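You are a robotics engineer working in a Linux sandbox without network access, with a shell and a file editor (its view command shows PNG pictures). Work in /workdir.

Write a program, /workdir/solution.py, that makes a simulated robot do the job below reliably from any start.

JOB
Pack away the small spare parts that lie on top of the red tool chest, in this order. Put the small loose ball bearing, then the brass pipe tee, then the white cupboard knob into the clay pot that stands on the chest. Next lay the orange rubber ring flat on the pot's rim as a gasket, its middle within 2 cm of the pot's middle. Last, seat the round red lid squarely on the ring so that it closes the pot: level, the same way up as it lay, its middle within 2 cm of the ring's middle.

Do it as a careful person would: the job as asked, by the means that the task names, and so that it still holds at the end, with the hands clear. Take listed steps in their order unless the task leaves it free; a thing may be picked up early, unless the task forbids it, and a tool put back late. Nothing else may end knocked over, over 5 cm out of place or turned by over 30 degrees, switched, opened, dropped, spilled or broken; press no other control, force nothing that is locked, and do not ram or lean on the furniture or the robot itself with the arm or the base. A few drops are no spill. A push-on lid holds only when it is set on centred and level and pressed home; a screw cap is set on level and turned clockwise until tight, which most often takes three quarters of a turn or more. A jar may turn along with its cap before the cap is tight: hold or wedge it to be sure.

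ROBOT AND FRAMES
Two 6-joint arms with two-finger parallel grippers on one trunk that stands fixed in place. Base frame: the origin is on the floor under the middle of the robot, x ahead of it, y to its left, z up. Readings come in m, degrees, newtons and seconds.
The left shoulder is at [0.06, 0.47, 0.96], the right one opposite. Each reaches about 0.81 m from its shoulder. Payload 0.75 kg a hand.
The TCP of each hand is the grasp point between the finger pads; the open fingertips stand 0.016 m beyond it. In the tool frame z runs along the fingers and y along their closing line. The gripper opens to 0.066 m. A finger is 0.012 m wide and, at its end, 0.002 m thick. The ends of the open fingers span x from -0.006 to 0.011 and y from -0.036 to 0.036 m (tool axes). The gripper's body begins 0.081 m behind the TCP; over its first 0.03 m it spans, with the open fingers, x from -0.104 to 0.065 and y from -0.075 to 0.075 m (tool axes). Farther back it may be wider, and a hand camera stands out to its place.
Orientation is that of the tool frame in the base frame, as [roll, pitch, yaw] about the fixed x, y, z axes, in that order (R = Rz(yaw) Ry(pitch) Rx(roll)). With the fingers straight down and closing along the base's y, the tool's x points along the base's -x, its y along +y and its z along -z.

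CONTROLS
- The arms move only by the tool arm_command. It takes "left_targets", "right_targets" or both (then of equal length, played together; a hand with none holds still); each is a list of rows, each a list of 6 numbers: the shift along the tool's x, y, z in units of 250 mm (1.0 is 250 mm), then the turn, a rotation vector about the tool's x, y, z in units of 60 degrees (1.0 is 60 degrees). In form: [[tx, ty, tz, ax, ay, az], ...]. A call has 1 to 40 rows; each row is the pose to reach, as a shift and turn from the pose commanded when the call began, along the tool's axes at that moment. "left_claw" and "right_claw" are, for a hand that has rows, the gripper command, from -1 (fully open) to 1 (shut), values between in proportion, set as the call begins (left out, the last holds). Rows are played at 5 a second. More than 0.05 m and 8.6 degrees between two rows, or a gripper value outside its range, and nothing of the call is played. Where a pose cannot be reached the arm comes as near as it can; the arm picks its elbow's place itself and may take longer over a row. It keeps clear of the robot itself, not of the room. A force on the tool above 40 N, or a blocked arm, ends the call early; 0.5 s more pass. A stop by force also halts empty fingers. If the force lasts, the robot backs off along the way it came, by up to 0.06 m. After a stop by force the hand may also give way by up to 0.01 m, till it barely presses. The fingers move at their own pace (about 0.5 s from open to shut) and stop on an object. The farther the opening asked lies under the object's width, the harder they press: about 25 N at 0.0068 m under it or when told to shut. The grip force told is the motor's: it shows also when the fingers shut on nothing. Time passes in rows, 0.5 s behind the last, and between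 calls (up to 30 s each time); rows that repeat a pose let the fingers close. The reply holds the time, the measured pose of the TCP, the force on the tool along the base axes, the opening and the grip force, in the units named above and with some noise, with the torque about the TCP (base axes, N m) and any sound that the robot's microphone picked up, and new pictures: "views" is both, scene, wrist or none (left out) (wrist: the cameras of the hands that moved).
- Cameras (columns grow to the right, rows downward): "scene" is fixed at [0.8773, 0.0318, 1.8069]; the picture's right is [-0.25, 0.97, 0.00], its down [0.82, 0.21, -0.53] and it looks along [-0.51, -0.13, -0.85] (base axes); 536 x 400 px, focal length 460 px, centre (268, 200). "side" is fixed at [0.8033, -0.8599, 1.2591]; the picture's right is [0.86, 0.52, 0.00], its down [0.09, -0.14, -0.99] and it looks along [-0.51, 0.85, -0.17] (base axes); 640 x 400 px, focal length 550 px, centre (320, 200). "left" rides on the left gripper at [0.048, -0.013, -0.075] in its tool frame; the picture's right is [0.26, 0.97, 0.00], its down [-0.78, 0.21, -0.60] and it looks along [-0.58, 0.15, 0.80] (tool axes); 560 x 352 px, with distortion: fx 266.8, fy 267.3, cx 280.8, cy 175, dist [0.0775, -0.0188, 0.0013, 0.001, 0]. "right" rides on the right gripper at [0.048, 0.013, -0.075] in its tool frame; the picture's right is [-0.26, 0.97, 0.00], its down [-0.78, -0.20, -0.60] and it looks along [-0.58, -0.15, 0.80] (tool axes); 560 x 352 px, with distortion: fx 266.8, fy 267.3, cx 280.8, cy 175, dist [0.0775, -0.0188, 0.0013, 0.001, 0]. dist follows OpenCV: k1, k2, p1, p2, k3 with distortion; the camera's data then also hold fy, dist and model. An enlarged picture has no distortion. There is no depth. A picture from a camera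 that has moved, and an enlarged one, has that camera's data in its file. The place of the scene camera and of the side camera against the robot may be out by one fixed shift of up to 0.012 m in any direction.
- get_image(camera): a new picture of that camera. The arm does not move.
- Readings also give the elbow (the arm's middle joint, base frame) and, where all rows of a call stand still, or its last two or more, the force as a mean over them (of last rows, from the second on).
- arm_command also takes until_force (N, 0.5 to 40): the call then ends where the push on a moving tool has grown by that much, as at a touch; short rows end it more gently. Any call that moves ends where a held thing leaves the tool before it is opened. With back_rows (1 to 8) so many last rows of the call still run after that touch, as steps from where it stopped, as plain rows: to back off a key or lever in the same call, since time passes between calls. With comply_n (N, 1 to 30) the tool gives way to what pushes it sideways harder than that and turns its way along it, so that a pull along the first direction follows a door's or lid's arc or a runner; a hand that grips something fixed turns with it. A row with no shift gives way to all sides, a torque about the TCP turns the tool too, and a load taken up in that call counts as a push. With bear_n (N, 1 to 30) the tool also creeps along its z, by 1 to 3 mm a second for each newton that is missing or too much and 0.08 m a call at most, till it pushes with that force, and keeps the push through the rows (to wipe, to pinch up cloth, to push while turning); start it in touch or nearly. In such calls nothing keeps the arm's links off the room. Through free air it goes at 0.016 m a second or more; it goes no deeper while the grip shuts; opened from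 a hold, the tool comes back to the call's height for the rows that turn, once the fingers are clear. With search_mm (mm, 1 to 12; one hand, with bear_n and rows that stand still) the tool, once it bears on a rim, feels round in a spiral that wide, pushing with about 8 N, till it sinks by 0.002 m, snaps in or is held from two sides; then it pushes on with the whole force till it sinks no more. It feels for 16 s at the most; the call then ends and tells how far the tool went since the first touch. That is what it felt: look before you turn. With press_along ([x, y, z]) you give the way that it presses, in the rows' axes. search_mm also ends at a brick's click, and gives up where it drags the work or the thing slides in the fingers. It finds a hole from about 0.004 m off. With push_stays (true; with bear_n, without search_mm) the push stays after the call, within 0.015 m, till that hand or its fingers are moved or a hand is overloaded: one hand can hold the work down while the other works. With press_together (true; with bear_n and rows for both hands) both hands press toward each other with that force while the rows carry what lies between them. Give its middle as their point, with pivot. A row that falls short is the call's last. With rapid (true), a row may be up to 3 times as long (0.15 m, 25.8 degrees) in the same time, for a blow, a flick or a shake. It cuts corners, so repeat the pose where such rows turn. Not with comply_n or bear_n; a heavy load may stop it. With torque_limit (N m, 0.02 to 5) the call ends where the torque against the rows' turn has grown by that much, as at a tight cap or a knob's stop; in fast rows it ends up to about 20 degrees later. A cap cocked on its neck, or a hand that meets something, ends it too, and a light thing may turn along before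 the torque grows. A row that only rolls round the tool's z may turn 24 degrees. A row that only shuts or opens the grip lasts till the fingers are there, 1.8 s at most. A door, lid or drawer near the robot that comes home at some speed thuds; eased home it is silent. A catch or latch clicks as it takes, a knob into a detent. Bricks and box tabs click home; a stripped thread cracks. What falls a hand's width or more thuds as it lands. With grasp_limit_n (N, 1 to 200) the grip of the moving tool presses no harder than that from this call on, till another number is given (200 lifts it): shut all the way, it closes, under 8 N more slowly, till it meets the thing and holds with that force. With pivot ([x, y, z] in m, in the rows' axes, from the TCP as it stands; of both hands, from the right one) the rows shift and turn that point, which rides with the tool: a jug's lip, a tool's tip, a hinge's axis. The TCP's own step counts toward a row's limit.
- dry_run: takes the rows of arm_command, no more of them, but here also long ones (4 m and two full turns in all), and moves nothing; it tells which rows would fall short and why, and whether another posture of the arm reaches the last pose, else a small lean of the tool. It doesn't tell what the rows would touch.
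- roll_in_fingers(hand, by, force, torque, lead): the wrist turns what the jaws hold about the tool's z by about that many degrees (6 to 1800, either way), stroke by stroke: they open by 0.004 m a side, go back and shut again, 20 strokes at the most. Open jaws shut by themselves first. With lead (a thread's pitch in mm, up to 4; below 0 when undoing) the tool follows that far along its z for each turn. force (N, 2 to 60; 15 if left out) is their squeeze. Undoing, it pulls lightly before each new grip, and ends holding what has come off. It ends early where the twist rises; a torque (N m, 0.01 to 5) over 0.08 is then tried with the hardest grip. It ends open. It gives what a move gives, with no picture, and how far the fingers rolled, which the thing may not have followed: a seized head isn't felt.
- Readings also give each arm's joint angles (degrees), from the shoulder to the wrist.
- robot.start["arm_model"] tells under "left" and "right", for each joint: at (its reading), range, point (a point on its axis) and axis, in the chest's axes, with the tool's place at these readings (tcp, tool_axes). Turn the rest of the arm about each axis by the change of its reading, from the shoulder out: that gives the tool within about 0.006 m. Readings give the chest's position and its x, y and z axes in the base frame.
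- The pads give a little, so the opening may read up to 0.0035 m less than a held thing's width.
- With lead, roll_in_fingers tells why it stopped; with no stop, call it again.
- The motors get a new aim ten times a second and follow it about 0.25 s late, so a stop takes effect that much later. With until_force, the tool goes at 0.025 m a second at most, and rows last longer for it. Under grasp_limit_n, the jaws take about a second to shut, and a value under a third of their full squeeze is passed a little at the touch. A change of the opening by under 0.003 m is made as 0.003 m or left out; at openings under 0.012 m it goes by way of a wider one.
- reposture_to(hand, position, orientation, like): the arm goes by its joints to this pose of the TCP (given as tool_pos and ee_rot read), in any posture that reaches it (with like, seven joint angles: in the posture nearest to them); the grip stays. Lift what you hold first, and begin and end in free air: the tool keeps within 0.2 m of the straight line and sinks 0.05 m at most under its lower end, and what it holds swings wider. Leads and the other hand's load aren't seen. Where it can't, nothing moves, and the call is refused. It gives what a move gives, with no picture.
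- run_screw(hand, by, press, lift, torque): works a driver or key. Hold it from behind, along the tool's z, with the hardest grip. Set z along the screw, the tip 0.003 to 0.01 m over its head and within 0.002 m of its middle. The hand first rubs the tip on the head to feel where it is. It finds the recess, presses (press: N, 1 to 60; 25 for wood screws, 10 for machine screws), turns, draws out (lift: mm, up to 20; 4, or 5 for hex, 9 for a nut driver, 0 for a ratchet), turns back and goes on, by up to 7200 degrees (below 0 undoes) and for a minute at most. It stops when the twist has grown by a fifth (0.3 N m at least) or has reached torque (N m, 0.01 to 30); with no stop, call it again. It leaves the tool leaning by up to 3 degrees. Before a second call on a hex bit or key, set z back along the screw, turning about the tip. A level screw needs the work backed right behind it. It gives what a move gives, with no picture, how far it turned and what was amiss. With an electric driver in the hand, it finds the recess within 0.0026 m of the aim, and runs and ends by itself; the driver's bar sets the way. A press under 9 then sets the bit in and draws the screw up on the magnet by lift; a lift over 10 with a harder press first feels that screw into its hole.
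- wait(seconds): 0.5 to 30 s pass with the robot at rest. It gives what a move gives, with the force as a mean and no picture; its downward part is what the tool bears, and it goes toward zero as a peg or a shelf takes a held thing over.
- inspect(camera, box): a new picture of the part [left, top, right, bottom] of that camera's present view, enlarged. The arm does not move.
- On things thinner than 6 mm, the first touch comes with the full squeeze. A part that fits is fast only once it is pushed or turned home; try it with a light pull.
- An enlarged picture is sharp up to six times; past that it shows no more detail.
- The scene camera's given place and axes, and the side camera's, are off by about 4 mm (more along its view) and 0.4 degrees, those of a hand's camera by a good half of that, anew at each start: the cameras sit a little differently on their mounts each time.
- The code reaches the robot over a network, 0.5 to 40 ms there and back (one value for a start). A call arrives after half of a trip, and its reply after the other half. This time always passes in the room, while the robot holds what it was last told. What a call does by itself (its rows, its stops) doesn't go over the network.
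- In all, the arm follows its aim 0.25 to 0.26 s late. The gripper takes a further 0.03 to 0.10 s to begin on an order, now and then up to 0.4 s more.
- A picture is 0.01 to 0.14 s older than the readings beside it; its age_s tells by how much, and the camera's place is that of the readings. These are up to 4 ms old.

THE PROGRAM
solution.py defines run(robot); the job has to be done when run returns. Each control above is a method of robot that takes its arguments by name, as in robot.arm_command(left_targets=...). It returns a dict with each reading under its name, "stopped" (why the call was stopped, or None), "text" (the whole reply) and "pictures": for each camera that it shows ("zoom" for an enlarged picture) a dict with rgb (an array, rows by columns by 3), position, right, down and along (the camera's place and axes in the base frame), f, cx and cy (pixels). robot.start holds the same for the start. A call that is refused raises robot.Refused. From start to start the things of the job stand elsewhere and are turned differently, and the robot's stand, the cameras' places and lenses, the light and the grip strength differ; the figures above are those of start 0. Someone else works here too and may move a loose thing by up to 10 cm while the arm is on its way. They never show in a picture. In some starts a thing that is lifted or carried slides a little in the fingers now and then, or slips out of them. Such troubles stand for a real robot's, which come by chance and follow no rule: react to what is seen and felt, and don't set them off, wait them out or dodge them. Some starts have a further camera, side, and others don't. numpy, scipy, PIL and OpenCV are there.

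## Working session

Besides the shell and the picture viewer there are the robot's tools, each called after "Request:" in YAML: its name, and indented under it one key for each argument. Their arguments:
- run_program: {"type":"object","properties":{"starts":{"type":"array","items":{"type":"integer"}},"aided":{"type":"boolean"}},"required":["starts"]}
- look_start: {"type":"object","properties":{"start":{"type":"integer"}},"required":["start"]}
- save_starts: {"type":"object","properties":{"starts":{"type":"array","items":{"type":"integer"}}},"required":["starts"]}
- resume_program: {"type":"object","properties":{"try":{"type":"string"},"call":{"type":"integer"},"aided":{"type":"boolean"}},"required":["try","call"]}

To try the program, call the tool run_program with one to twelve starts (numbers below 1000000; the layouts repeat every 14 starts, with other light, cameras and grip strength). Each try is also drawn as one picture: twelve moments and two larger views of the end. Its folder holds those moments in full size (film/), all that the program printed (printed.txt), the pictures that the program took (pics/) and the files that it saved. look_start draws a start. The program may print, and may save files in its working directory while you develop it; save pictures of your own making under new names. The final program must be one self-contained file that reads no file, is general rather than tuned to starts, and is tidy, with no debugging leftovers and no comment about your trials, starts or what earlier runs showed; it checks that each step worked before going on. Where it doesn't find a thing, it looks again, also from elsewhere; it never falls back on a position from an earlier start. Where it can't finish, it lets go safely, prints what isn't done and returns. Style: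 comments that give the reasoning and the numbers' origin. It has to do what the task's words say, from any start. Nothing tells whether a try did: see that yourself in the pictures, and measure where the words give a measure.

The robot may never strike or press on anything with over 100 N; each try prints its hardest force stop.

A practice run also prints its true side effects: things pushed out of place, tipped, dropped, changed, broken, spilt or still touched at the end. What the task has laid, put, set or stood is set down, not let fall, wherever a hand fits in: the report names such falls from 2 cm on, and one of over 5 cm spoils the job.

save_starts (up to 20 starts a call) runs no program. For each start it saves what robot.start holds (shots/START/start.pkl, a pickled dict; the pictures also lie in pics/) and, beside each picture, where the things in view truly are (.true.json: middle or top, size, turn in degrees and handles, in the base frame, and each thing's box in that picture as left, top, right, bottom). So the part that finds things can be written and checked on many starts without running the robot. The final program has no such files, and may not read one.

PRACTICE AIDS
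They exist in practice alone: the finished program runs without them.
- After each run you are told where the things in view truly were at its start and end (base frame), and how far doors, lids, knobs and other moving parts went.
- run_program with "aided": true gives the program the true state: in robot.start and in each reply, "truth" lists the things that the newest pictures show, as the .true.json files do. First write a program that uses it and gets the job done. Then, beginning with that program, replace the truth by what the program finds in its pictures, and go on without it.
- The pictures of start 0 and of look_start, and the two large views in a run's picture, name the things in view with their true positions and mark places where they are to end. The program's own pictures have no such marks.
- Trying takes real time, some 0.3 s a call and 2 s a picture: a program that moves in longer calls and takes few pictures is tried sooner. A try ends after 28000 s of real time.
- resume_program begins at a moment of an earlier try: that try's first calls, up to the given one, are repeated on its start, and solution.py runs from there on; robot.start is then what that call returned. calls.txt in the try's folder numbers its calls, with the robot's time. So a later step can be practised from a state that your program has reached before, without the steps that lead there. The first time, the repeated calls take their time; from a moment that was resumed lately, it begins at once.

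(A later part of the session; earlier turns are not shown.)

```bash
cd /workdir && cat dev/p2_vision.py
```

```text
# ---------------------------------------------------------------- pictures

class Lens:
    """A camera at a pose (x right, y down, z along) with a picture's intrinsics."""

    def __init__(self, pose, picture):
        self.pose = pose
        self.focal = np.array([picture["f"], picture.get("fy", picture["f"])])
        self.centre = np.array([picture["cx"], picture["cy"]])
        self.dist = picture.get("dist")
        self.size = np.array(picture["rgb"].shape[1::-1])

    def depth(self, points):
        return (points - self.pose.p) @ self.pose.R[:, 2]

    def detail(self, points):
        """Pixels per millimetre."""
        return MM * self.focal[0] / np.maximum(self.depth(points), 0.004)

    def project(self, points):
        local = (points - self.pose.p) @ self.pose.R
        xy = local[..., :2] / np.maximum(local[..., 2:], 0.004)
        if self.dist is not None:
            k1, k2, p1, p2, k3 = self.dist
            # The polynomial holds only within the picture; beyond it, it is kept constant.
            x, y = np.clip(xy[..., 0], -1.3, 1.3), np.clip(xy[..., 1], -0.9, 0.9)
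            r2 = x * x + y * y
            xy = (xy * (1 + r2 * (k1 + r2 * (k2 + r2 * k3)))[..., None]
                  + np.stack([2 * p1 * x * y + p2 * (r2 + 2 * x * x),
                              p1 * (r2 + 2 * y * y) + 2 * p2 * x * y], -1))
        return self.centre + self.focal * xy

    def on_level(self, pixel, near):
        """The point at near's height that shows at pixel (Newton steps from near)."""
        point = np.array(near, float)
        for _ in range(4):
            uv = self.project(point + MM * np.array([[0, 0, 0], [1, 0, 0], [0, 1, 0]]))
            point[:2] += MM * np.linalg.lstsq((uv[1:] - uv[0]).T, pixel - uv[0], rcond=None)[0]
        return point

    def shows(self, pixels, margin=3):
        return np.all((pixels > margin) & (pixels < self.size - 1 - margin), axis=-1)


def hull_of(pixels):
    return cv2.convexHull(pixels.astype(np.float32), returnPoints=False)[:, 0]


def outward_normals(polygon):
    edges = np.roll(polygon, -1, 0) - polygon
    normals = edges[:, ::-1] * [1, -1] / (norm(edges, 1)[:, None] + 1e-9)
    return normals * np.sign(np.sum(normals * (polygon - polygon.mean(0))) + 1e-9)


def within(polygon, pixels, margin):
    normals = outward_normals(polygon)
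    return np.all(pixels @ normals.T - np.sum(normals * polygon, 1) < margin, axis=1)


def hole_outline(figure, pose, lens):
    """A hole's visible edge: its points, the normals into it, and which lie on its upper circle."""
    upper, lower = pose(figure.hole[0]), pose(figure.hole[1])
    pixels = lens.project(upper)
    normals = -outward_normals(pixels)
    normals = normals + np.roll(normals, 1, 0)
    normals /= norm(normals, 1)[:, None] + 1e-9
    on_upper = np.sum((pixels - lens.project(lower)) * normals, 1) > 0
    return np.where(on_upper[:, None], upper, lower), normals, on_upper


def outline(figure, pose, lens, backdrop=()):
    """Points on a figure's outline, some 4 px apart, and the outward normals in the picture.
    Before the backdrop (hulls of its own colour) the outer edge is left out."""
    polygons, pieces = [], []
    for hull in figure.hulls:
        points = pose(hull)
        pixels = lens.project(points)
        order = hull_of(pixels)
        points, polygon = points[order], pixels[order]
        lengths = norm(np.roll(polygon, -1, 0) - polygon, 1) + 1e-9
        ends = np.concatenate([[0], np.cumsum(lengths)])
        count = int(np.clip(ends[-1] / 4, 16, 80))
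        along = (np.arange(count) + 0.5) * ends[-1] / count
        i = np.searchsorted(ends, along) - 1
        t = ((along - ends[i]) / lengths[i])[:, None]
        polygons.append(polygon)
        pieces.append((points[i] * (1 - t) + np.roll(points, -1, 0)[i] * t,
                       outward_normals(polygon)[i]))
    found = []
    for k, (points, normals) in enumerate(pieces):
        free = np.ones(len(points), bool)
        for polygon in polygons[:k] + polygons[k + 1:]:
            free &= ~within(polygon, lens.project(points), 1.5)
        for pixels in map(lens.project, backdrop):
            free &= ~within(pixels[hull_of(pixels)], lens.project(points), -2.0)
        found.append((points[free], normals[free]))
    if figure.hole:
        points, normals, on_upper = hole_outline(figure, pose, lens)
        sharp = on_upper | figure.through
        found.append((points[sharp], normals[sharp]))
    return np.vstack([f[0] for f in found]), np.vstack([f[1] for f in found])


def fill(mask, pixels, value=1):
    corners = np.clip(pixels[hull_of(pixels)], -4000, 4000)
    cv2.fillConvexPoly(mask, np.round(corners * 8).astype(np.int32), value, shift=3)


def silhouette(figure, pose, lens):
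    mask = np.zeros(lens.size[::-1], np.uint8)
    for hull in figure.hulls:
        fill(mask, lens.project(pose(hull)))
    if figure.hole and figure.through:
        fill(mask, lens.project(hole_outline(figure, pose, lens)[0]), 0)
    return mask


def grown(mask, pixels):
    return cv2.dilate(mask, cv2.getStructuringElement(cv2.MORPH_ELLIPSE, (2 * pixels + 1,) * 2))


def ramp(value, low, high):
    return np.clip((value - low) / (high - low), 0, 1)


def find_steps(view, kind, hidden, pixels, normals, span):
    """Along each normal, the offset of the steepest step within span px, and whether there is
    one. The fall of the kind's colour counts most. Any other change stands in where glare
    levels that, but not for a mark, which has other edges right beside it."""
    offsets = np.arange(-span - 1.5, span + 1.6, 0.5)
    line = np.float32(pixels[:, None] + offsets[None, :, None] * normals[:, None])
    heights = cv2.remap(view.relief(kind.colour), line, None, cv2.INTER_LINEAR)
    fall = heights[:, :-4] - heights[:, 4:]
    if not kind.marks:
        colours = cv2.remap(view.smooth, line, None, cv2.INTER_LINEAR)
        fall = np.maximum(fall, 0.45 * norm(colours[:, :-4] - colours[:, 4:], 2))
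    covered = cv2.remap(hidden, line, None, cv2.INTER_NEAREST, borderValue=1)
    fall[(covered[:, :-4] | covered[:, 4:]) > 0] = -1e3
    offsets = offsets[2:-2]
    best = np.argmax(fall * (1 - 0.3 * (offsets / span) ** 2), 1).clip(1, len(offsets) - 2)
    before, peak, after = (fall[np.arange(len(best)), best + k] for k in (-1, 0, 1))
    # 20 levels over 2 px stand well above the grain and the mat's mottle.
    found = (peak > 20) & (np.minimum(before, after) > 0) & (peak > np.maximum(before, after) - 2)
    fine = np.clip((before - after) / np.minimum(before - 2 * peak + after, -1e-3), -1, 1)
    return offsets[best] + 0.25 * fine, found


class View:
    """One picture, with the arms' readings at that moment."""

    # Hue from and to in degrees, with room for overexposure, which turns red and orange
    # toward yellow; then the least saturation.
    HUES = {"red": (-28, 12, 0.20), "orange": (11, 42, 0.20),
            "gold": (30, 64, 0.27), "green": (75, 180, 0.11)}

    def __init__(self, picture, source, arms):
        self.picture, self.source = picture, source
        self.given = Pose(np.array(picture["position"]),
                          np.column_stack([picture[k] for k in ("right", "down", "along")]))
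        self.joints = {arm: arm.joints for arm in arms}
        self.gaps = {arm: arm.gap for arm in arms}
        self.rgb = picture["rgb"].astype(np.float32)
        self.smooth = cv2.GaussianBlur(self.rgb, (0, 0), 0.7)
        self.grey = np.full(3, 90.0, np.float32)
        self._reliefs, self._colours = {}, {}

    def relief(self, colour):
        """An image that is higher on things of that colour than on what lies around them."""
        if colour not in self._reliefs:
            r, g, b = cv2.split(self.rgb)
            if colour == "red":
                # Orange counts against it. It is capped both ways, so that neither a gleam on
                # the lid's wall nor the ring's pale rim makes an edge.
                orange = np.maximum(g - b - 0.1 * (r - g) - 8, 0)
                image = np.maximum(2 * np.minimum(r - g, 110) - 4 * orange, -20)
            elif colour == "gold":
                # Brass is either deep yellow or gleams white; the cap hides its stripes.
                image = 2.5 * np.minimum(np.maximum(250 * (g - b) / (g + 20), r - 130), 100)
            elif colour == "green":
                image = 4 * g - 3 * r - b
            elif colour == "dark":
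                image = -0.7 * (r + g + b)
            else:
                image = 2 * r - b
            self._reliefs[colour] = cv2.GaussianBlur(image, (0, 0), 0.7)
        return self._reliefs[colour]

    def balance(self, mat):
        """Take the mat, which is grey, as the measure of colour cast and brightness."""
        pixels = self.rgb[mat > 0][::7]
        pixels = pixels[np.ptp(pixels, axis=1) < 0.3 * pixels.max(1)] if len(pixels) else pixels
        if len(pixels) > 200:
            self.grey = np.median(pixels, 0)
            self._colours.clear()

    def colour(self, name):
        """How well each pixel shows that colour, from 0 to 1."""
        if name not in self._colours:
            rgb = cv2.GaussianBlur(self.rgb, (0, 0), 0.5)
            # Clipped channels have lost their cast, so the correction fades out toward white.
            gain = (self.grey.mean() / self.grey) ** (0.7 * ramp(rgb.min(2), 250, 170))[..., None]
            hue, sat, value = cv2.split(cv2.cvtColor(np.float32(rgb * gain), cv2.COLOR_RGB2HSV))
            if name == "white":
                level = min(1.5 * self.grey.mean(), 205)
                match = ramp(sat, 0.26, 0.16) * ramp(value, level - 15, level + 15)
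            else:
                low, high, least = self.HUES[name]
                hue = (hue + 90) % 360 - 90
                match = (ramp(hue, low - 2, low + 2) * ramp(hue, high + 3, high - 3)
                         * ramp(sat, least - 0.06, least + 0.06) * ramp(sat * value, 6, 14))
            if name == "orange":
                # Glare bleaches a level orange face to white, so white may be orange.
                match = np.maximum(match, 0.6 * ramp(rgb[..., 0], 230, 245)
                                   * ramp(rgb[..., 1], 195, 215))
            if name == "gold":
                # Gleams count where they lie beside the yellow.
                match = grown(match, 4) * ramp(self.relief(name), 160, 220)
            self._colours[name] = np.float32(match)
        return self._colours[name]


# ---------------------------------------------------------------- what is known

class Belief:
    """One Gaussian over all small errors: of the things' poses, the cameras and the joints."""

    def __init__(self):
        self.mean, self.cov = np.zeros(0), np.zeros((0, 0))

    def add(self, sigma):
        block = slice(len(self.mean), len(self.mean) + len(sigma))
        self.mean = np.pad(self.mean, (0, len(sigma)))
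        self.cov = np.pad(self.cov, (0, len(sigma)))
        self.cov[block, block] = np.diag(np.square(sigma))
        return block

    def fade(self, block, keep, cov):
        """Keep that share of what is known of a block; the rest returns to the prior cov."""
        self.mean[block] *= keep
        self.cov[block, :] *= keep
        self.cov[:, block] *= keep
        self.cov[block, block] += (1 - keep ** 2) * cov


def spread(shift, spin):
    """Covariance of a pose from its standard deviations in mm and degrees."""
    return np.diag(np.concatenate([np.ones(3) * shift * MM, np.ones(3) * spin * DEG]) ** 2)


class FixedCamera:
    def __init__(self, name, belief):
        self.name = name
        # The task: a shift of up to 12 mm, 4 mm more, and 0.4 degrees.
        self.block = belief.add([8 * MM] * 3 + [0.4 * DEG] * 3)

    def camera(self, view, x):
        """The camera's true pose, and how each error moves it."""
        pose = view.given.nudged(x[self.block])
        twists = np.zeros((len(x), 6))
        twists[self.block] = free_twists(np.eye(3), pose.p)
        return pose, twists


class Thing:
    """A thing with its pose in the base frame or, while it is held, in that hand's tool frame."""

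    def __init__(self, kind, belief):
        self.kind, self.belief = kind, belief
        self.postures = [kind, *TOPPLED.get(kind, [])]
        self.block = belief.add(np.zeros(6))
        self.rest = None        # None while its place is not known
        self.last = None        # the spot on the mat where it was last known
        self.holder, self.width = None, 0.0
        self.slack = np.zeros((6, 6))   # how far it may have moved between two pictures

    def put(self, pose, cov, slack, holder=None):
        self.rest, self.slack, self.holder = pose, slack, holder
        self.belief.fade(self.block, 0, cov)

    def lay(self, point, yaw=0.0, doubt=10):
        """It lies at about that point; unless it is propped up, its height and tilt are known."""
        spin, wobble = 10 * (len(self.kind.yaws) > 1), self.kind.wobble
        self.last = np.append(point[:2], TOP)
        self.put(Pose(np.array(point), turn_z(yaw)),
                 spread((doubt, doubt, 0.3 + wobble / 2), (0.3 + wobble, 0.3 + wobble, spin)),
                 spread((5, 5, wobble / 4), np.array([wobble, wobble, spin]) / 2))

    def forget(self):
        if self.rest is not None:
            self.last = np.append(self.pose.p[:2], TOP)
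        self.rest = self.holder = None

    @property
    def local(self):
        if self.rest is None:
            raise Trouble(f"the {self.kind.name} is no longer where it was")
        return self.rest.nudged(self.belief.mean[self.block])

    @property
    def pose(self):
        return self.holder.tool * self.local if self.holder else self.local

    @property
    def load(self):
        """Points on a held thing, in the tool's frame."""
        return self.local(np.vstack(self.kind.body.hulls)[::2])

    @property
    def on_pot(self):
        return self.rest is not None and not self.holder and self.rest.p[2] > TOP + 0.05

    def place(self, view, x):
        """Its pose at the time of a view, and how each error moves it."""
        frame, twists = BASE, np.zeros((len(x), 6))
        if self.holder:
            frame, twists = self.holder.true_tool(view.joints[self.holder], x)
        pose = frame * self.rest.nudged(x[self.block])
        twists[self.block] = free_twists(frame.R, pose.p)
        return pose, twists

    def outline(self, pose, lens, backdrop):
        if self.kind is RING and self.on_pot:
            # Only its narrower hole tells the ring from the pot's bare rim.
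            return hole_outline(RING.body, pose, lens)[:2]
        return outline(self.kind.figure(pose, lens.pose.p), pose, lens, backdrop)


class MatEdge(Thing):
    """A side of the mat, along its own x with the border at +y: a landmark that never moves."""

    def __init__(self, belief, pose, length):
        super().__init__(Kind("mat", Figure([]), "border", []), belief)
        self.points = np.outer(np.linspace(-0.47, 0.47, 40) * length, [1, 0, 0])
< truncated lines 336-445 >
...thing.kind.body, pose, lens), 1)

    def discernible(self, thing, lens):
        """Against the pot, ring and lid show only from above and with 1 px to the mm; under the
        lid the ring is lost."""
        at, lid = thing.pose.p, self.things[LID]
        if not thing.on_pot:
            return lens.detail(at) > thing.kind.detail
        covered = thing is not lid and lid.rest is not None and norm(lid.pose.p - at) < 0.025
        steep = (lens.pose.p - at)[2] > np.sin(25 * DEG) * norm(lens.pose.p - at)
        return lens.detail(at) > 1 and steep and not covered

    def matches(self, view, x, things, hidden, span):
        result, pot = [], self.things[POT]
        for thing, pose, twists, lens, hidden in self.layers(view, x, things, hidden):
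            if not self.discernible(thing, lens):
                continue
            backdrop = []
            if thing is self.things[RING] and pot in things and (
                    pose.p[2] > TOP + 0.05 or thing.kind is not RING):
                backdrop = [pot.place(view, x)[0](hull) for hull in POT.body.hulls]
            points, normals = thing.outline(pose, lens, backdrop)
            pixels = lens.project(points) + x[self.bloom] * normals
            free = lens.shows(pixels)
            for side in (-1.5, 1.5):
                probe = np.round(pixels + side * normals).astype(int)[free]
                free[free] = hidden[probe[:, 1], probe[:, 0]] == 0
            if free.sum() < 4:
                continue
            points, normals, pixels = points[free], normals[free], pixels[free]
            offsets, found = find_steps(view, thing.kind, hidden, pixels, normals, span)
            nudged = lens.project(points + 0.1 * MM * np.eye(3)[:, None]) - lens.project(points)
            slope = np.sum(nudged * normals, 2).T / (0.1 * MM)
            jacobian = np.hstack([slope, np.cross(points, slope)]) @ twists.T
            jacobian[:, self.bloom] = 1
            # Neighbouring points err together: a pixel of blur and 0.8 mm of shape each.
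            sigma = np.hypot(1.2, 0.8 * lens.detail(points))
            result.append(Match(thing, pixels, jacobian, offsets, found, sigma, free.mean()))
        return result

    def solve(self, matches, x, cov, span):
        """One robust Gauss-Newton step from x; gives the new mean and covariance."""
        if not matches:
            return self.belief.mean.copy(), cov
        jacobian = np.vstack([m.jacobian for m in matches])
        offsets, found, sigma = (np.concatenate([getattr(m, key) for m in matches])
                                 for key in ("offsets", "found", "sigma"))
        step = np.zeros(len(x))
        for scale in (span / 2, span / 4, span / 6):
            miss = (offsets - jacobian @ step) / np.maximum(scale, 0.45 * sigma)
            weights = found / (1 + miss ** 2) / sigma ** 2
            system = np.eye(len(x)) + cov @ (jacobian.T * weights) @ jacobian
            step = np.linalg.solve(
                system, cov @ (jacobian.T @ (weights * offsets)) + self.belief.mean - x)
        after = np.linalg.solve(system, cov)
        return x + step, (after + after.T) / 2

    def converge(self, view, things, hidden, cov):
        """Pull the outlines onto the picture: to the edges nearby or, if those don't fit all
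        things, from afar and from several guesses."""
        mean = self.belief.mean
        first = self.matches(view, mean, things, hidden, 3)
        if not first:
            return mean, []
        doubt = max(np.median(np.sum((m.jacobian @ cov) * m.jacobian, 1)) for m in first) ** 0.5
        wide = [s for s in (24, 24, 16, 11, 7) if s < 3 * doubt]
        root = np.linalg.cholesky(cov + 1e-10 * np.eye(len(mean)))
        guesses = mean + np.random.default_rng(0).standard_normal((6, len(mean))) @ root.T
        best = (-1, None, None)
        for k, x in enumerate([mean, mean, *guesses]):
            for span in wide * bool(k) + [5, 4, 3]:
                x = self.solve(self.matches(view, x, things, hidden, span), x, cov, span)[0]
            matches = self.matches(view, x, things, hidden, 3)
            hits = sum(m.hits for m in matches)
            if hits > best[0]:
                best = (hits, x, matches)
            if not wide or all(m.quality > 0.8 for m in matches) or k and (
                    doubt < 4 or hits > 0.8 * sum(len(m.offsets) for m in matches)):
                break
        return best[1:]

    def track(self, view):
        """Learn from a view. Gives the things seen in their places, with the quality of their
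        fit, and those missing from their places."""
        belief = self.belief
        belief.fade(self.bloom, 0, np.array([[0.4 ** 2]]))
        things = self.placed() + self.edges
        lens = self.lens(view)
        hidden = self.robot_mask(view, lens, belief.mean)
        view.balance(self.mat_mask(lens, -0.02) & ~hidden)

        loose = belief.cov.copy()
        for thing in things:
            loose[thing.block, thing.block] += thing.slack
        x, matches = self.converge(view, things, hidden, loose)

        coloured = {}
        for thing, pose, _, lens, over in self.layers(view, x, self.placed(), hidden):
            area = silhouette(thing.kind.figure(pose, lens.pose.p), pose, lens) & ~over
            if area.sum() > 25:
                coloured[thing] = view.colour(thing.kind.colour)[area > 0].mean()
        seen = {m.thing: m.quality for m in matches if m.confirms(coloured.get(m.thing, 0))}
        missing = {m.thing for m in matches if m.thing not in seen
                   and m.visible > 0.4 and coloured.get(m.thing, 1) < 0.2}

        # A thing gets only as much of its slack as it has really moved, so that things at
        # rest go on serving as landmarks.
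        cov = belief.cov.copy()
        for thing in seen:
            moved = (x - belief.mean)[thing.block]
            share = moved @ np.linalg.pinv(thing.slack) @ moved
            cov[thing.block, thing.block] += min(0.002 + 0.5 * share, 1) * thing.slack
        present = [thing for thing in things if thing not in missing]
        for span in (4, 3, 3):
            matches = [m for m in self.matches(view, x, present, hidden, span) if m.thing in seen]
            x, after = self.solve(matches, x, cov, span)
        belief.mean, belief.cov = x, after
        return seen, missing

    def find_mat(self, view):
        """Slide the mat's rectangle over a plan view: red just outside it, none just inside."""
        step = 0.003
        xs, ys = np.arange(0.1, 1.0, step), np.arange(-0.8, 0.8, step)
        cells = np.stack(np.broadcast_arrays(xs[:, None], ys[None, :], TOP), -1)
        redness = np.float32(ramp(view.relief("red") / (view.rgb.mean(2) + 30), 0.3, 0.9))
        plan = cv2.remap(redness, self.lens(view).project(cells).astype(np.float32), None,
                         cv2.INTER_LINEAR)
        half = np.round((MAT_SIZE / 2 + 0.05) / step)
        offsets = step * np.stack(np.mgrid[-half[0]:half[0] + 1, -half[1]:half[1] + 1], -1)
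        best = (0, None, None)
        for yaw in np.arange(-6, 6.1, 1.5) * DEG:
            beyond = np.max(np.abs(offsets @ turn_z(yaw)[:2, :2]) - MAT_SIZE / 2, -1)
            border, inner = (beyond > 0) & (beyond < BORDER), (beyond < 0) & (beyond > -2 * BORDER)
            template = np.float32(border / border.sum() - 1.5 * inner / inner.sum())
            _, score, _, (j, i) = cv2.minMaxLoc(cv2.matchTemplate(plan, template, cv2.TM_CCORR))
            if score > best[0]:
                best = (score, cells[i + int(half[0]), j + int(half[1])], yaw)
        if best[0] < 0.12:
            return False
        self.mat = Pose(best[1], turn_z(best[2]))
        for k in range(4):
            axes = turn_z(k * np.pi / 2)
            side = Pose(axes[:, 1] * MAT_SIZE[1 - k % 2] / 2, axes)
            self.edges.append(MatEdge(self.belief, self.mat * side, MAT_SIZE[k % 2]))
        return True

    def candidates(self, view, thing, kind):
        """Places on the mat where a view shows that colour in that shape: (score, point, yaw)."""
        lens, x = self.lens(view), self.belief.mean
        hidden = self.robot_mask(view, lens, x)
        usable = 1 - hidden
        view.balance(self.mat_mask(lens, -0.02) & usable)
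        others = [other for other in self.placed() if other is not thing]
        for other, pose, *_ in self.layers(view, x, others, hidden):
            usable &= ~grown(silhouette(other.kind.body, pose, lens), 2)
        pad = 160
        known = np.pad(np.float32(usable), pad)
        colour = np.pad(view.colour(kind.colour), pad) * known

        # Perspective changes little over 4 cm, so one template serves each such cell.
        cell = 0.04
        spots = self.mat(grid(*(np.arange(-s / 2 + 0.01, s / 2 + 0.01, cell) for s in MAT_SIZE), 0))
        corners = grid(*[(-0.55 * cell, 0.55 * cell)] * 2, 0)
        found = []
        for spot in spots[(lens.depth(spots) > 0.07) & (lens.detail(spots) > 1.05 * kind.detail)]:
            at = lens.project(spot)
            moves = lens.project(spot + corners) - at
            for yaw in kind.yaws:
                pose = Pose(spot, turn_z(yaw))
                figure = kind.figure(pose, lens.pose.p)
                pixels = lens.project(pose(np.vstack(figure.hulls)))
                band = 2 + max(2, int(2 * lens.detail(spot)))
                low = np.floor(pixels.min(0)).astype(int) - band - 1
                high = np.ceil(pixels.max(0)).astype(int) + band + 2
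                first = low + np.floor(moves.min(0)).astype(int) + pad
                last = high + np.ceil(moves.max(0)).astype(int) + pad
                if first.min() < 0 or np.any(last > lens.size + 2 * pad):
                    break
                window = np.s_[first[1]:last[1], first[0]:last[0]]
                if colour[window].sum() < 0.02 * np.prod(high - low):
                    break
                patch = Lens(lens.pose, view.picture)
                patch.centre, patch.size = lens.centre - low, high - low
                inner = silhouette(figure, pose, patch)
                shares = []
                # Colours bleed by 2 px, so the band that should be free of them begins there.
                for zone in (inner, grown(inner, band) - grown(inner, 2)):
                    hit, shown = (cv2.matchTemplate(image[window], np.float32(zone), cv2.TM_CCORR)
                                  for image in (colour, known))
                    shares.append(hit / np.maximum(shown, 0.6 * zone.sum() + 1))
                _, score, _, where = cv2.minMaxLoc(shares[0] - 0.7 * shares[1])
                if score > 0.35:
                    point = lens.on_level(at + first - pad + where - low, spot)
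                    if np.all(np.abs(self.mat.inverse()(point)[:2]) < MAT_SIZE / 2 + 0.005):
                        found.append((score, point, yaw))
        best = []
        for entry in sorted(found, key=lambda entry: -entry[0]):
            if all(norm(entry[1] - other[1]) > 0.025 or abs(wrap(entry[2] - other[2])) > 50 * DEG
                   for other in best):
                best.append(entry)
        return best[:4]

    def find(self, view, thing):
        """Search a view for a thing on the mat; one that has been lost may have toppled."""
        groups = [thing.postures[:1], thing.postures[1:] if thing.last is not None else []]

        def places():
            for kinds in groups:
                found = [(score, kind, point, yaw) for kind in kinds
                         for score, point, yaw in self.candidates(view, thing, kind)]
                yield from (place[1:] for place in sorted(found, key=lambda place: -place[0])[:6])

        return self.try_places(view, thing, places())

    def try_places(self, view, thing, places):
        """Of some (kind, point, yaw), settle on that whose outline fits best, if any fits."""
        belief = self.belief
        mean, cov = belief.mean, belief.cov
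        best = (0, thing.kind, None, thing.last, mean, cov)
        for thing.kind, point, yaw in places:
            belief.mean, belief.cov = mean.copy(), cov.copy()
            thing.lay(point, yaw)
            quality = self.track(view)[0].get(thing, 0)
            # From some sides two postures look alike; the usual one is then the likelier.
            score = quality - 0.09 * (thing.kind is not thing.postures[0])
            if quality > thing.kind.least_fit and score > best[0]:
                best = (score, thing.kind, thing.rest, thing.last, belief.mean, belief.cov)
                if score > 0.92:
                    break
        _, thing.kind, thing.rest, thing.last, belief.mean, belief.cov = best
        return thing.rest is not None

    def shows_in_pot(self, view, kind):
        """Whether a view from above shows the part that goes in last. The bearing alone draws
        fine bright lines on the smooth clay; the tee is yellower than both, the knob paler."""
        lens, pot = self.lens(view), self.things[POT].pose
        mouth = (silhouette(Figure([circle(32, 72)]), pot, lens)
                 > self.robot_mask(view, lens, self.belief.mean))
        hue, sat, _ = cv2.split(cv2.cvtColor(view.smooth, cv2.COLOR_RGB2HSV))
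        hue = (hue + 90) % 360 - 90
        clay_hue, clay_sat = np.median(hue[mouth]), np.median(sat[mouth])
        lines = cv2.morphologyEx(view.smooth[..., 1], cv2.MORPH_TOPHAT, np.ones((13, 13), np.uint8))
        # The least areas (mm2) lie between what each part shows and what those under it can.
        sign, least = {BEARING: (lines > 12, 40),
                       TEE: ((hue > clay_hue + 6) & (sat > clay_sat), 50),
                       KNOB: (sat < 0.72 * clay_sat, 550)}[kind]
        heap = silhouette(Figure([lathe((23.5, 5), (29, 40))]), pot, lens) > 0
        return np.sum(sign & mouth & heap) > least * lens.detail(pot.p + 0.015 * UP) ** 2

    def fit_fingers(self, view):
        """Learn how a hand's camera sits on its mount from the fingers before a bright floor."""
        arm = view.source
        wedges = Figure(finger_hulls(view.gaps[arm])[:2])
        fingers = Thing(Kind("fingers", wedges, "dark", []), self.belief)
        fingers.put(BASE, np.zeros((6, 6)), np.zeros((6, 6)), arm)
        self.belief.fade(self.bloom, 0, np.array([[0.3 ** 2]]))
        # Only the wedges' outer two thirds stand clear of the blocks behind them.
        lens = self.lens(view)
        shown = np.zeros(lens.size[::-1], np.uint8)
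        for wedge in wedges.hulls:
            fill(shown, lens.project(arm.tool(np.vstack(
                [wedge[:4], wedge[:4] + 0.5 * (wedge[4:] - wedge[:4])]))))
        hidden = 1 - grown(shown, 30)
        x, matches = self.converge(view, [fingers], hidden, self.belief.cov)
        if not matches or matches[0].quality < 0.7:
            return False
        matches[0].sigma = np.full(len(matches[0].sigma), 1.0)
        self.belief.mean, self.belief.cov = self.solve(matches, x, self.belief.cov, 3)
        return True
```

```bash
cd /workdir && sed -n 336,446p dev/p2_vision.py; cat dev/p3_arm.py
```

```text
        self.put(pose, spread((4, 4, 0.5), (0.1, 0.1, 0.5)), np.zeros((6, 6)))

    def outline(self, pose, lens, backdrop):
        points = pose(self.points)
        points = points[lens.depth(points) > 0.03]
        pixels = lens.project(points)
        along = lens.project(points + MM * pose.R[:, 0]) - pixels
        inward = lens.project(points - MM * pose.R[:, 1]) - pixels
        normals = along[:, ::-1] * [1, -1] / (norm(along, 1)[:, None] + 1e-9)
        return points, normals * np.sign(np.sum(normals * inward, 1))[:, None]


@dataclass
class Match:
    """How one thing's outline fits a picture."""
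    thing: Thing
    pixels: np.ndarray
    jacobian: np.ndarray    # px along the normal for each error in the belief
    offsets: np.ndarray     # px from the outline to the step found in the picture
    found: np.ndarray
    sigma: np.ndarray
    visible: float          # share of the outline

    @property
    def hits(self):
        return int(np.sum(self.found & (np.abs(self.offsets) < 0.8 * self.sigma)))

    @property
    def quality(self):
        return self.hits / max(len(self.offsets), 8)

    def confirms(self, coloured):
        """Whether the thing is there, given the share of its area that shows its colour."""
        if self.thing.kind is RING and self.thing.on_pot:
            # Half of the hole's outline would also fit the pot's bare mouth.
            return self.quality * self.visible > 0.62
        # Blur can wash out a thin mark's colour; then the outline has to fit all the better.
        return self.quality > 0.55 and (isinstance(self.thing, MatEdge) or (
            self.visible > 0.2 and coloured > (0.05 if self.quality > 0.9 else 0.3)))


class World:
    """Keeps the belief in step with the pictures."""

    def __init__(self):
        self.belief = Belief()
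        self.arms = []
        self.things = {kind: Thing(kind, self.belief)
                       for kind in (POT, RING, BLOCK, LID, BEARING, TEE, KNOB)}
        self.mat, self.edges = None, []
        # Blur and bloom make bright things look some tenths of a pixel larger.
        self.bloom = self.belief.add([0.0])

    def placed(self):
        return [thing for thing in self.things.values() if thing.rest is not None]

    def lens(self, view, x=None):
        return Lens(view.source.camera(view, self.belief.mean if x is None else x)[0], view.picture)

    def mat_mask(self, lens, margin):
        """The mat in a picture, grown by margin. It is drawn in tiles for the lens's distortion."""
        mask = np.zeros(lens.size[::-1], np.uint8)
        xs, ys = (np.linspace(-1, 1, 9) * (size / 2 + margin) for size in MAT_SIZE)
        for i in range(8):
            for j in range(8):
                tile = self.mat(grid(xs[i:i + 2], ys[j:j + 2], 0))
                if lens.depth(tile).min() > 0.01:
                    fill(mask, lens.project(tile))
        return mask

    def robot_mask(self, view, lens, x):
        """What the robot hides in a view."""
        mask = np.zeros(lens.size[::-1], np.uint8)
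        for arm in self.arms:
            tool = arm.true_tool(view.joints[arm], x)[0]
            hulls = [tool(hull) for hull in finger_hulls(view.gaps[arm])]
            if arm is not view.source:
                joints = forward(arm.name, view.joints[arm])[2]
                cube = 0.035 * np.vstack([grid((-1, 1), (-1, 1), z) for z in (-1, 1)])
                hulls += [tool(np.vstack([BODY_SKIN, BODY_SKIN - 0.06 * UP]))]
                hulls += [np.vstack([cube + a, cube + b]) for a, b in
                          ((joints[1], joints[2]), (joints[2], joints[3]),
                           (joints[3], tool(-0.12 * UP)))]
                hulls = [hull for hull in hulls if lens.depth(hull).min() > 0.05]
            for hull in hulls:
                fill(mask, lens.project(hull))
        return grown(mask, 3)

    def layers(self, view, x, things, hidden):
        """The things in view from near to far, each with what hides it."""
        pose, camera_twists = view.source.camera(view, x)
        lens = Lens(pose, view.picture)
        placed = [(thing, *thing.place(view, x)) for thing in things]

        def distance(entry):
            thing, pose, _ = entry
            if thing.holder or not thing.kind.posts:
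                return -np.inf if thing.holder else np.inf
            # What lies on the pot hides the pot, and the lid the ring, from wherever above.
            return norm((pose.p - lens.pose.p)[:2]) - 10 * max(pose.p[2] - TOP - 0.02, 0)

        for thing, pose, twists in sorted(placed, key=distance):
            hulls = thing.kind.body.hulls
            if hulls and not thing.holder:
                points = pose(np.vstack(hulls))
                if lens.depth(points).min() < 0.02 or not lens.shows(lens.project(points)).any():
                    continue
            yield thing, pose, twists - camera_twists, lens, hidden
            if hulls:
                hidden = hidden | grown(silhouette(thing.kind.body, pose, lens), 1)



# ---------------------------------------------------------------- moving an arm

class Arm:
    """Moves an arm to true poses, allowing for its joints' offsets and friction."""

    # Friction lets each joint trail its command by this much, whichever way it last went
    # (measured in free air). Commands lead by as much.
    PLAY = np.array([0.17, 1.05, 0.36, 0.17, 0.35, 0.15]) * DEG
    # Fixed offsets of the joints: the hand is off by degrees, the fingertips by millimetres.
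    OFFSETS = np.array([1.2, 0.8, 0.8, 3.0, 2.0, 3.0]) * DEG
    # What these don't explain (backlash, bending) changes over some degrees of travel.
    WANDER = np.array([0.10, 0.08, 0.10, 0.30, 0.25, 0.25]) * DEG

    def __init__(self, name, robot, world):
        self.name, self.robot, self.world, self.belief = name, robot, world, world.belief
        self.offsets = self.belief.add(self.OFFSETS)
        self.wander = self.belief.add(self.WANDER)
        self.sag = self.belief.add([1.0 * DEG])
        self.mount = self.belief.add([2.5 * MM] * 3 + [0.25 * DEG] * 3)
        self.read(robot.start)
        self.aim = self.joints.copy()   # the joints last commanded
        self.lead = np.zeros(6)         # the part of the aim that is there for friction
        self.bias = np.zeros(6)         # the part that is there for sag
        self.stopped = None

    def read(self, reply):
        axes = Rotation.from_euler("xyz", reply[self.name + "_ee_rot"], degrees=True).as_matrix()
        self.joints = inverse(self.name, Pose(np.array(reply[self.name + "_tool_pos"]), axes))
        self.gap = max(reply[self.name + "_finger_gap"], 0.0)

    def lever(self, q):
        """How far the wrist stands out beyond its usual 0.5 m; the shoulder sags by that."""
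        return UPPER_ARM * np.cos(q[1]) + FOREARM * np.cos(q[1] + q[2]) - 0.5

    def error(self, q, x):
        error = x[self.offsets] + x[self.wander]
        error[1] += x[self.sag][0] * self.lever(q)
        return error

    def true_tool(self, q, x):
        """The tool's true pose at these readings, and how each error moves it."""
        tool, axes, points = forward(self.name, q + self.error(q, x))
        twists = np.zeros((len(x), 6))
        twists[self.offsets] = twists[self.wander] = np.hstack([np.cross(points, axes), axes])
        twists[self.sag] = twists[self.offsets][1] * self.lever(q)
        return tool, twists

    def camera(self, view, x):
        tool, twists = self.true_tool(view.joints[self], x)
        mount = forward(self.name, view.joints[self])[0].inverse() * view.given
        pose = tool * mount.nudged(x[self.mount])
        twists[self.mount] = free_twists(tool.R, pose.p)
        return pose, twists

    @property
    def tool(self):
        return self.tool_at(self.joints)

    def tool_at(self, q):
        return forward(self.name, q + self.error(q, self.belief.mean))[0]

    def joints_for(self, tool):
        q = inverse(self.name, tool)
        return q - self.error(q, self.belief.mean)

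    def reaches(self, tool, spare=0.0):
        if norm(tool.p - HAND_LENGTH * tool.R[:, 2] - SHOULDERS[self.name]) > REACH - spare:
            return False
        q = inverse(self.name, tool)
        return bool(np.all(q > JOINT_LOW) and np.all(q < JOINT_HIGH))

    def send(self, aims, gap=None, look=False):
        """Play joint aims as rows. Gives the hand's view at the end if look is set."""
        start = forward(self.name, self.aim)[0].inverse()
        steps = [start * forward(self.name, q)[0] for q in aims]
        call = {self.name + "_targets": [
            [*map(float, step.p / 0.25), *map(float, turn_vector(step.R) / (60 * DEG))]
            for step in steps]}
        if gap is not None:
            call[self.name + "_claw"] = float(np.clip(1 - 2 * gap / FULL_GAP, -1, 1))
        if look:
            call["views"] = "wrist"
        reply = self.robot.arm_command(**call)
        before = self.joints
        for arm in self.world.arms:
            arm.read(reply)
        self.belief.fade(self.wander, np.exp(-norm(self.joints - before) / (25 * DEG)),
                         np.diag(self.WANDER ** 2))
        self.aim = aims[-1]
        self.stopped = reply["stopped"] or ("out of reach" in reply["text"] and "out of reach")
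        if self.stopped:
            # After a stop the commanded pose is the measured one.
            self.aim = self.joints
        return View(reply["pictures"][self.name], self, self.world.arms) if look else None

    def follow(self, path, gap=None, look=False, touching=False, stalls=0):
        """Go through joint readings, one a row. If touching, falling short is to be expected."""
        aims, last = [self.aim], self.joints
        for q in path:
            # A joint that is to turn by 0.1 degrees or more gets its whole lead.
            self.lead = np.clip(self.lead + (q - last) * self.PLAY / (0.05 * DEG),
                                -self.PLAY, self.PLAY)
            aim, last = q + self.bias + self.lead, q
            step = forward(self.name, aims[-1])[0].inverse() * forward(self.name, aim)[0]
            # A row may span 50 mm and 8.6 degrees.
            rows = int(max(norm(step.p) / 0.042, norm(turn_vector(step.R)) / (7.2 * DEG))) + 1
            aims += list(np.linspace(aims[-1], aim, rows * (1 + stalls) + 1)[1:])
        # Pictures lag by up to 0.14 s, so the hand has to be at rest by then.
        aims = aims[1:] + aims[-1:] * 2
        view = None
        while aims:
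            rows, aims = aims[:40], aims[40:]
            view = self.send(rows, gap, look and not aims)
            if not self.stopped:
                continue
            if "left the tool" in self.stopped:
                raise Slip("it has slipped out of the fingers")
            # On a long arm the joints' friction alone can read as 40 N. So the move goes on more
            # slowly, unless the hand stalls three times in one place.
            done = int(np.argmin(norm(np.array(path) - self.joints, 1)))
            if "force" not in self.stopped or (stalls == 2 and not done):
                raise Trouble(f"the {self.name} arm was {self.stopped}")
            return self.follow(path[done:], gap, look, touching, 1 if done else stalls + 1)
        if not touching:
            self.bias += 0.8 * np.clip(path[-1] - self.joints, -1.5 * DEG, 1.5 * DEG)
        return view

    def line(self, goal, speed, **how):
        """Go straight to a true pose at that speed (m/s), slowing toward the end."""
        start = self.tool
        span = max(norm(goal.p - start.p), 0.2 * norm(turn_vector(goal.R @ start.R.T)))
        rows = int(1.25 * span / (0.2 * speed)) + 1
        parts = np.sin(np.linspace(0, 1, rows + 1)[1:] * 1.25) / np.sin(1.25)
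        poses = [start.toward(goal, part) for part in parts]
        if inverse(self.name, goal)[2] < 8 * DEG:
            raise Trouble(f"a pose is out of the {self.name} arm's reach")
        return self.follow([self.joints_for(pose) for pose in poses], **how)

    def arrive(self, goal, speed, tolerance=0.002, **how):
        """Go straight to a pose, and make up for it where friction has held the hand back."""
        for _ in range(3):
            view = self.line(goal, speed, **how)
            if norm(self.tool(TIP) - goal(TIP)) < tolerance:
                break
        return view

    def sink_to(self, goal, speed):
        """Go down to a pose, aiming lower while friction holds the hand above it."""
        for depth in (0, 0.003, 0.006):
            self.line(goal.shifted(-depth * UP), speed, touching=True)
            if (self.tool.p - goal.p)[2] < 0.002:
                break

    def bear_down(self, goal, speed):
        """Aim ever lower than a pose until the hand falls 4 mm short, so that it is sure to rest
        on what is under it. The arm gives 0.5 N for each mm."""
        for depth in (0.005, 0.008, 0.011):
            aim = goal.shifted(-depth * UP)
            self.line(aim, speed, touching=True)
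            if (self.tool.p - aim.p)[2] > 0.004:
                break

    def set_gap(self, gap, look=False):
        """Move the fingers alone; the arm keeps its aim, and so its push."""
        return self.send([self.aim] * 4, gap, look)
```

```bash
cd /workdir && cat dev/p4_plan.py; cat dev/p7_ring.py dev/p8_drop.py dev/p9_log.py
```

```text
# ---------------------------------------------------------------- planning

# An empty hand's tips travel this high, well over the closed pot's 85 mm.
CRUISE = TOP + 0.12


def tips_at(point, axes):
    return Pose(point - axes @ TIP, axes)


def strain(arm, tool, spare=0.003):
    """A cost for a pose: twisted wrists and a stretched elbow follow their commands worst."""
    if not arm.reaches(tool, spare):
        return np.inf
    q = inverse(arm.name, tool) / DEG
    return abs(q[3]) / 40 + abs(q[5]) / 90 + 2 * ramp(q[2], 38, 20)


def lifted(arm, tool, height, spare=0.0):
    """The pose that much higher, and nearer the shoulder where the reach asks it."""
    pose = tool.shifted(height * UP)
    inward = -turn_z(heading_from(arm.name, pose.p))[:, 0]
    for _ in range(50):
        if arm.reaches(pose, spare):
            break
        pose = pose.shifted(0.002 * inward)
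    return pose


def drawn_back(arm, tool, distance):
    """The pose that far back along the fingers; the farther, the less stretched the arm."""
    return lifted(arm, tool.shifted(-distance * tool.R[:, 2]), 0, min(0.2 * distance, 0.015))


def hover(arm, tool):
    """The pose at cruising height from which the fingers point at their goal."""
    return drawn_back(arm, tool, max(CRUISE - tool(TIP)[2], 0) / max(-tool.R[2, 2], 0.5))


def posts_of(things):
    """Rows of x, y, radius and top."""
    rows = [[*thing.pose(MM * np.array([x, y, 0.0]))[:2], MM * radius, thing.pose.p[2] + MM * top]
            for thing in things for x, y, radius, top in thing.kind.posts]
    return np.array(rows + [[0, 0, 0, 0]])


def clearance(points, posts):
    beside = norm(points[:, None, :2] - posts[:, :2], 2) - posts[:, 2]
    return np.maximum(beside, points[:, None, 2] - posts[:, 3]).min()


def lift_needed(points, posts):
    """How much higher points have to be to pass safely: 30 mm over the mat, which clears any
    small part that someone puts there, and 20 mm over and beside the posts, with ramps."""
    beside = norm(points[:, None, :2] - posts[:, :2], 2) - posts[:, 2]
    floor = np.max(posts[:, 3] + 0.02 - 1.5 * np.maximum(beside - 0.02, 0), 1)
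    return np.max(np.maximum(floor, TOP + 0.03) - points[:, 2])


def tool_on(kind, span, angle, tilt):
    """The tool's pose, in the thing's frame, that takes a span, heading at an angle to it."""
    axes = hand_axes(np.arctan2(span.across[1], span.across[0]) + angle, tilt)
    # A leaning fingertip (10 mm wide) leads with its corner, and holds a low wall by that alone.
    corner = axes[:, 0] * 5 * MM * np.clip(tilt / (25 * DEG), -1, 1)
    if kind not in (RING, LID):
        corner[:2] = 0
    return tips_at(span.middle - kind.sink * MM * UP - corner, axes)


@dataclass
class Grip:
    arm: Arm
    local: Pose     # the tool in the thing's frame
    width: float
    rough: bool     # closing may turn the thing, so that any side of it comes to the fingers

    @property
    def opening(self):
        """8 mm to spare on either side."""
        return self.width + 0.016


def crowding(arm, tool, gap, posts):
    """A cost for how near the posts and the mat come to the hand on its way down to a pose."""
    high = hover(arm, tool)
    if not (arm.reaches(high) and arm.reaches(tool.shifted(0.012 * UP))):
        return np.inf
    skin = hand_skin(gap)
    way = np.vstack([tool.toward(high, part)(skin) for part in np.linspace(0, 1, 6)])
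    room = min(clearance(way, posts), tool(BODY_SKIN)[:, 2].min() - TOP - 0.004)
    return 6 * ramp(room, 0.014, 0.002) if room > 0.002 else np.inf


def plan_grip(arms, kind, pose, posts, onward=lambda grip, tilt: 0, skew=0.0):
    """The cheapest grip that is within reach and clear of the posts, or None.
    onward(grip, tilt) is the cost of what is to follow it; skew turns it off the spans."""
    options = []
    angles = {side * np.pi / 2 + way * skew for side in (-1, 1) for way in (-1, 1)}
    # Where there are few spans to choose from, the hand may also have to lean backward.
    tilts = np.arange(-24 if len(kind.spans) < 4 else 0, 49, 4) * DEG
    for arm, span, angle, tilt in product(arms, kind.spans, angles, tilts):
        grip = Grip(arm, tool_on(kind, span, angle, tilt), span.width, skew > 0)
        cost = abs(tilt) / (10 * DEG) + strain(arm, pose * grip.local)
        if cost < np.inf:
            options.append((cost, grip, tilt))
    best = (np.inf, None)
    for cost, grip, tilt in sorted(options, key=lambda option: option[0]):
        if cost >= best[0]:
            break
        cost += onward(grip, tilt)
        if cost >= best[0]:
            continue
        goal = pose * grip.local
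        # The camera should see the thing on the way in, from 50 mm off.
        sight = clearance(np.linspace(pose.p + 0.01 * UP, goal(EYE - 0.05 * UP), 12), posts)
        cost += crowding(grip.arm, goal, grip.opening, posts) + 3 * (sight < 0.004)
        if cost < best[0]:
            best = (cost, grip)
    return best[1]


def plan_level(arm, held, centre, spare, extra=lambda tool: 0):
    """The cost and the easiest tool pose, or None, that lays a held thing level at centre."""
    tools = [Pose(centre, turn_z(yaw)) * held.inverse() for yaw in ROUND]
    costs = [strain(arm, tool.shifted(0.012 * UP), spare) + extra(tool)
             if arm.reaches(tool) else np.inf for tool in tools]
    return min(costs), tools[int(np.argmin(costs))] if min(costs) < np.inf else None


def plan_view(arm, point):
    """The pose from which the hand's camera looks most steeply down at a point, or None."""
    # Here in the tool's frame the point shows clear of the fingers, which stay at cruising height.
    spot = np.array([-0.03, 0, 0.14])
    best = (np.inf, None)
    for tilt, roll in product(np.arange(-20, 37, 4) * DEG, np.arange(-135, 136, 45) * DEG):
        axes = hand_axes(heading_from(arm.name, point), tilt) @ turn_z(roll)
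        tool = Pose(point - axes @ spot, axes)
        cost = norm((tool(EYE) - point)[:2]) + 0.01 * strain(arm, tool)
        if cost < best[0] and tool(TIP)[2] > CRUISE - 0.005:
            best = (cost, tool)
    return best[1]


def lean_to_reach(arm, point):
    """The least tilt with which the fingertips reach a point, heading straight out."""
    for tilt in np.arange(0, 46, 3) * DEG:
        if arm.reaches(tips_at(point, hand_axes(heading_from(arm.name, point), tilt)), 0.008):
            return tilt
    return np.inf


def plan_drop(arm, load, gap, pot, lowest, posts):
    """The tool's pose that takes a load (points in the tool's frame) deepest into the pot, but no
    lower than lowest, with room to open to gap. None if there is none. As the pot widens upward,
    the way down to that pose is free as well."""
    rim = pot + POT_HEIGHT * UP
    points = np.vstack([hand_skin(gap), load])
    best = (np.inf, None)
    for heading in heading_from(arm.name, pot) + np.array([0, -15, 15]) * DEG:
        for tilt in np.arange(0, 41, 4) * DEG:
            axes = hand_axes(heading, tilt)
            turned = (points - TIP) @ axes.T
            depths = np.arange(-30, 50)[:, None] * MM * axes[:, 2]
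            for shift in np.arange(-16, 9, 2) * MM:
                tips = shift * turn_z(heading)[:, 0] + depths
                at = turned + tips[:, None]
                radius, z = norm(at[..., :2], 2), at[..., 2]
                wall = np.interp(z, [POT_FLOOR - POT_HEIGHT, 0], [POT_FLOOR_RADIUS, POT_MOUTH])
                # 2.5 mm is twice what the hand misses its aim by.
                hits = (z < 2.5 * MM) & (radius > wall - 2.5 * MM) & (radius < 0.046)
                bottom = rim[2] + z[:, -len(load):].min(1)
                stop = np.argmax(hits.any(1) | (bottom < lowest)) - 1
                cost = bottom[stop] + 0.1 * MM * tilt / DEG
                if stop < 0 or tips[stop, 2] > -0.005 or cost >= best[0]:
                    continue
                tool = tips_at(rim + tips[stop], axes)
                cost += MM * strain(arm, tool)
                if (cost < best[0] and arm.reaches(tool.shifted(-0.04 * axes[:, 2]))
                        and clearance(tool(BODY_SKIN), posts) > 0.005):
                    best = (cost, tool)
    return best[1]


# test of the recovery: lets the ring fall against another thing
ORDER = (RING,)
_carry, _DROPS = Job.carry, []
def _prop(job, thing, plan, check):
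    if not _DROPS:
        _DROPS.append(1)
        arm = thing.holder
        rng = np.random.default_rng(int(abs(arm.robot.start['right_tool_pos'][0]) * 1e4 + abs(arm.robot.start['left_tool_pos'][0]) * 1e5))
        other, d = (job.lid, rng.uniform(.035, .06)) if rng.random() < .3 else (job.pot, rng.uniform(.035, .06))
        way = thing.pose.p - other.pose.p; way[2] = 0
        spot = other.pose.p + d * way / norm(way)
        job.travel(arm, job.raised(arm, plan_level(arm, thing.local, spot + .012 * UP, 0.002)[1]))
        try: arm.set_gap(thing.width + .012)
        except Slip: pass
        raise Slip(f'test drop at {other.kind.name} {d * 1e3:.0f}')
    return _carry(job, thing, plan, check)
Job.carry = _prop


# test of the recovery: lets things fall on purpose
_follow, _DROPS = Arm.follow, {}
def _drop(arm, path, gap=None, look=False, *a, **k):
    import sys
    thing = next((t for t in arm.world.things.values() if t.holder is arm), None)
    if thing and sys._getframe(1).f_code.co_name == 'cruise' and len(path) > 4 and not _DROPS.get(thing):
        _DROPS[thing] = 1
        rng = np.random.default_rng(int(abs(arm.robot.start['left_tool_pos'][0]) * 1e4) + len(_DROPS))
        n = int(rng.integers(1, len(path) - 1))
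        _follow(arm, path[:n])
        z = thing.pose.p[2] - TOP
        try: _follow(arm, path[n:n + 2], thing.width + .012)
        except Slip: pass
        raise Slip(f'test drop from {z * 1e3:.0f}')
    return _follow(arm, path, gap, look, *a, **k)
Arm.follow = _drop


# ---- development only
import pickle as _pk, time as _time, traceback as _tb
_LOG = []
_NAMES = {'clay pot':POT,'bearing block':BLOCK,'rubber jar ring':RING,'spare jar lid':LID,'cupboard knob':KNOB,'pipe tee':TEE,'ball bearing':BEARING}
class _Rec:
    def __init__(s, rb):
        s.rb = rb; s.start = rb.start; s.Refused = rb.Refused; s.keep('start', {}, rb.start)
    def keep(s, name, k, r):
        c = dict(r); c['pictures'] = {n: dict(p, rgb=cv2.imencode('.png', p['rgb'])[1]) for n, p in r.get('pictures', {}).items()}
        _LOG.append((name, k, c))
    def __getattr__(s, name):
        def call(**k):
            try: r = getattr(s.rb, name)(**k)
            except s.Refused as e:
                _LOG.append((name, k, str(e))); raise
            s.keep(name, k, r); return r
        return call
_run = run
def run(robot):
    t0 = _time.time()
    try: _run(_Rec(robot))
    except Exception: print(_tb.format_exc()[-700:])
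    finally:
        _pk.dump(_LOG, open('log.pkl', 'wb')); print('calls', len(_LOG), 'real', round(_time.time() - t0), 'cpu', round(_time.process_time()))
```

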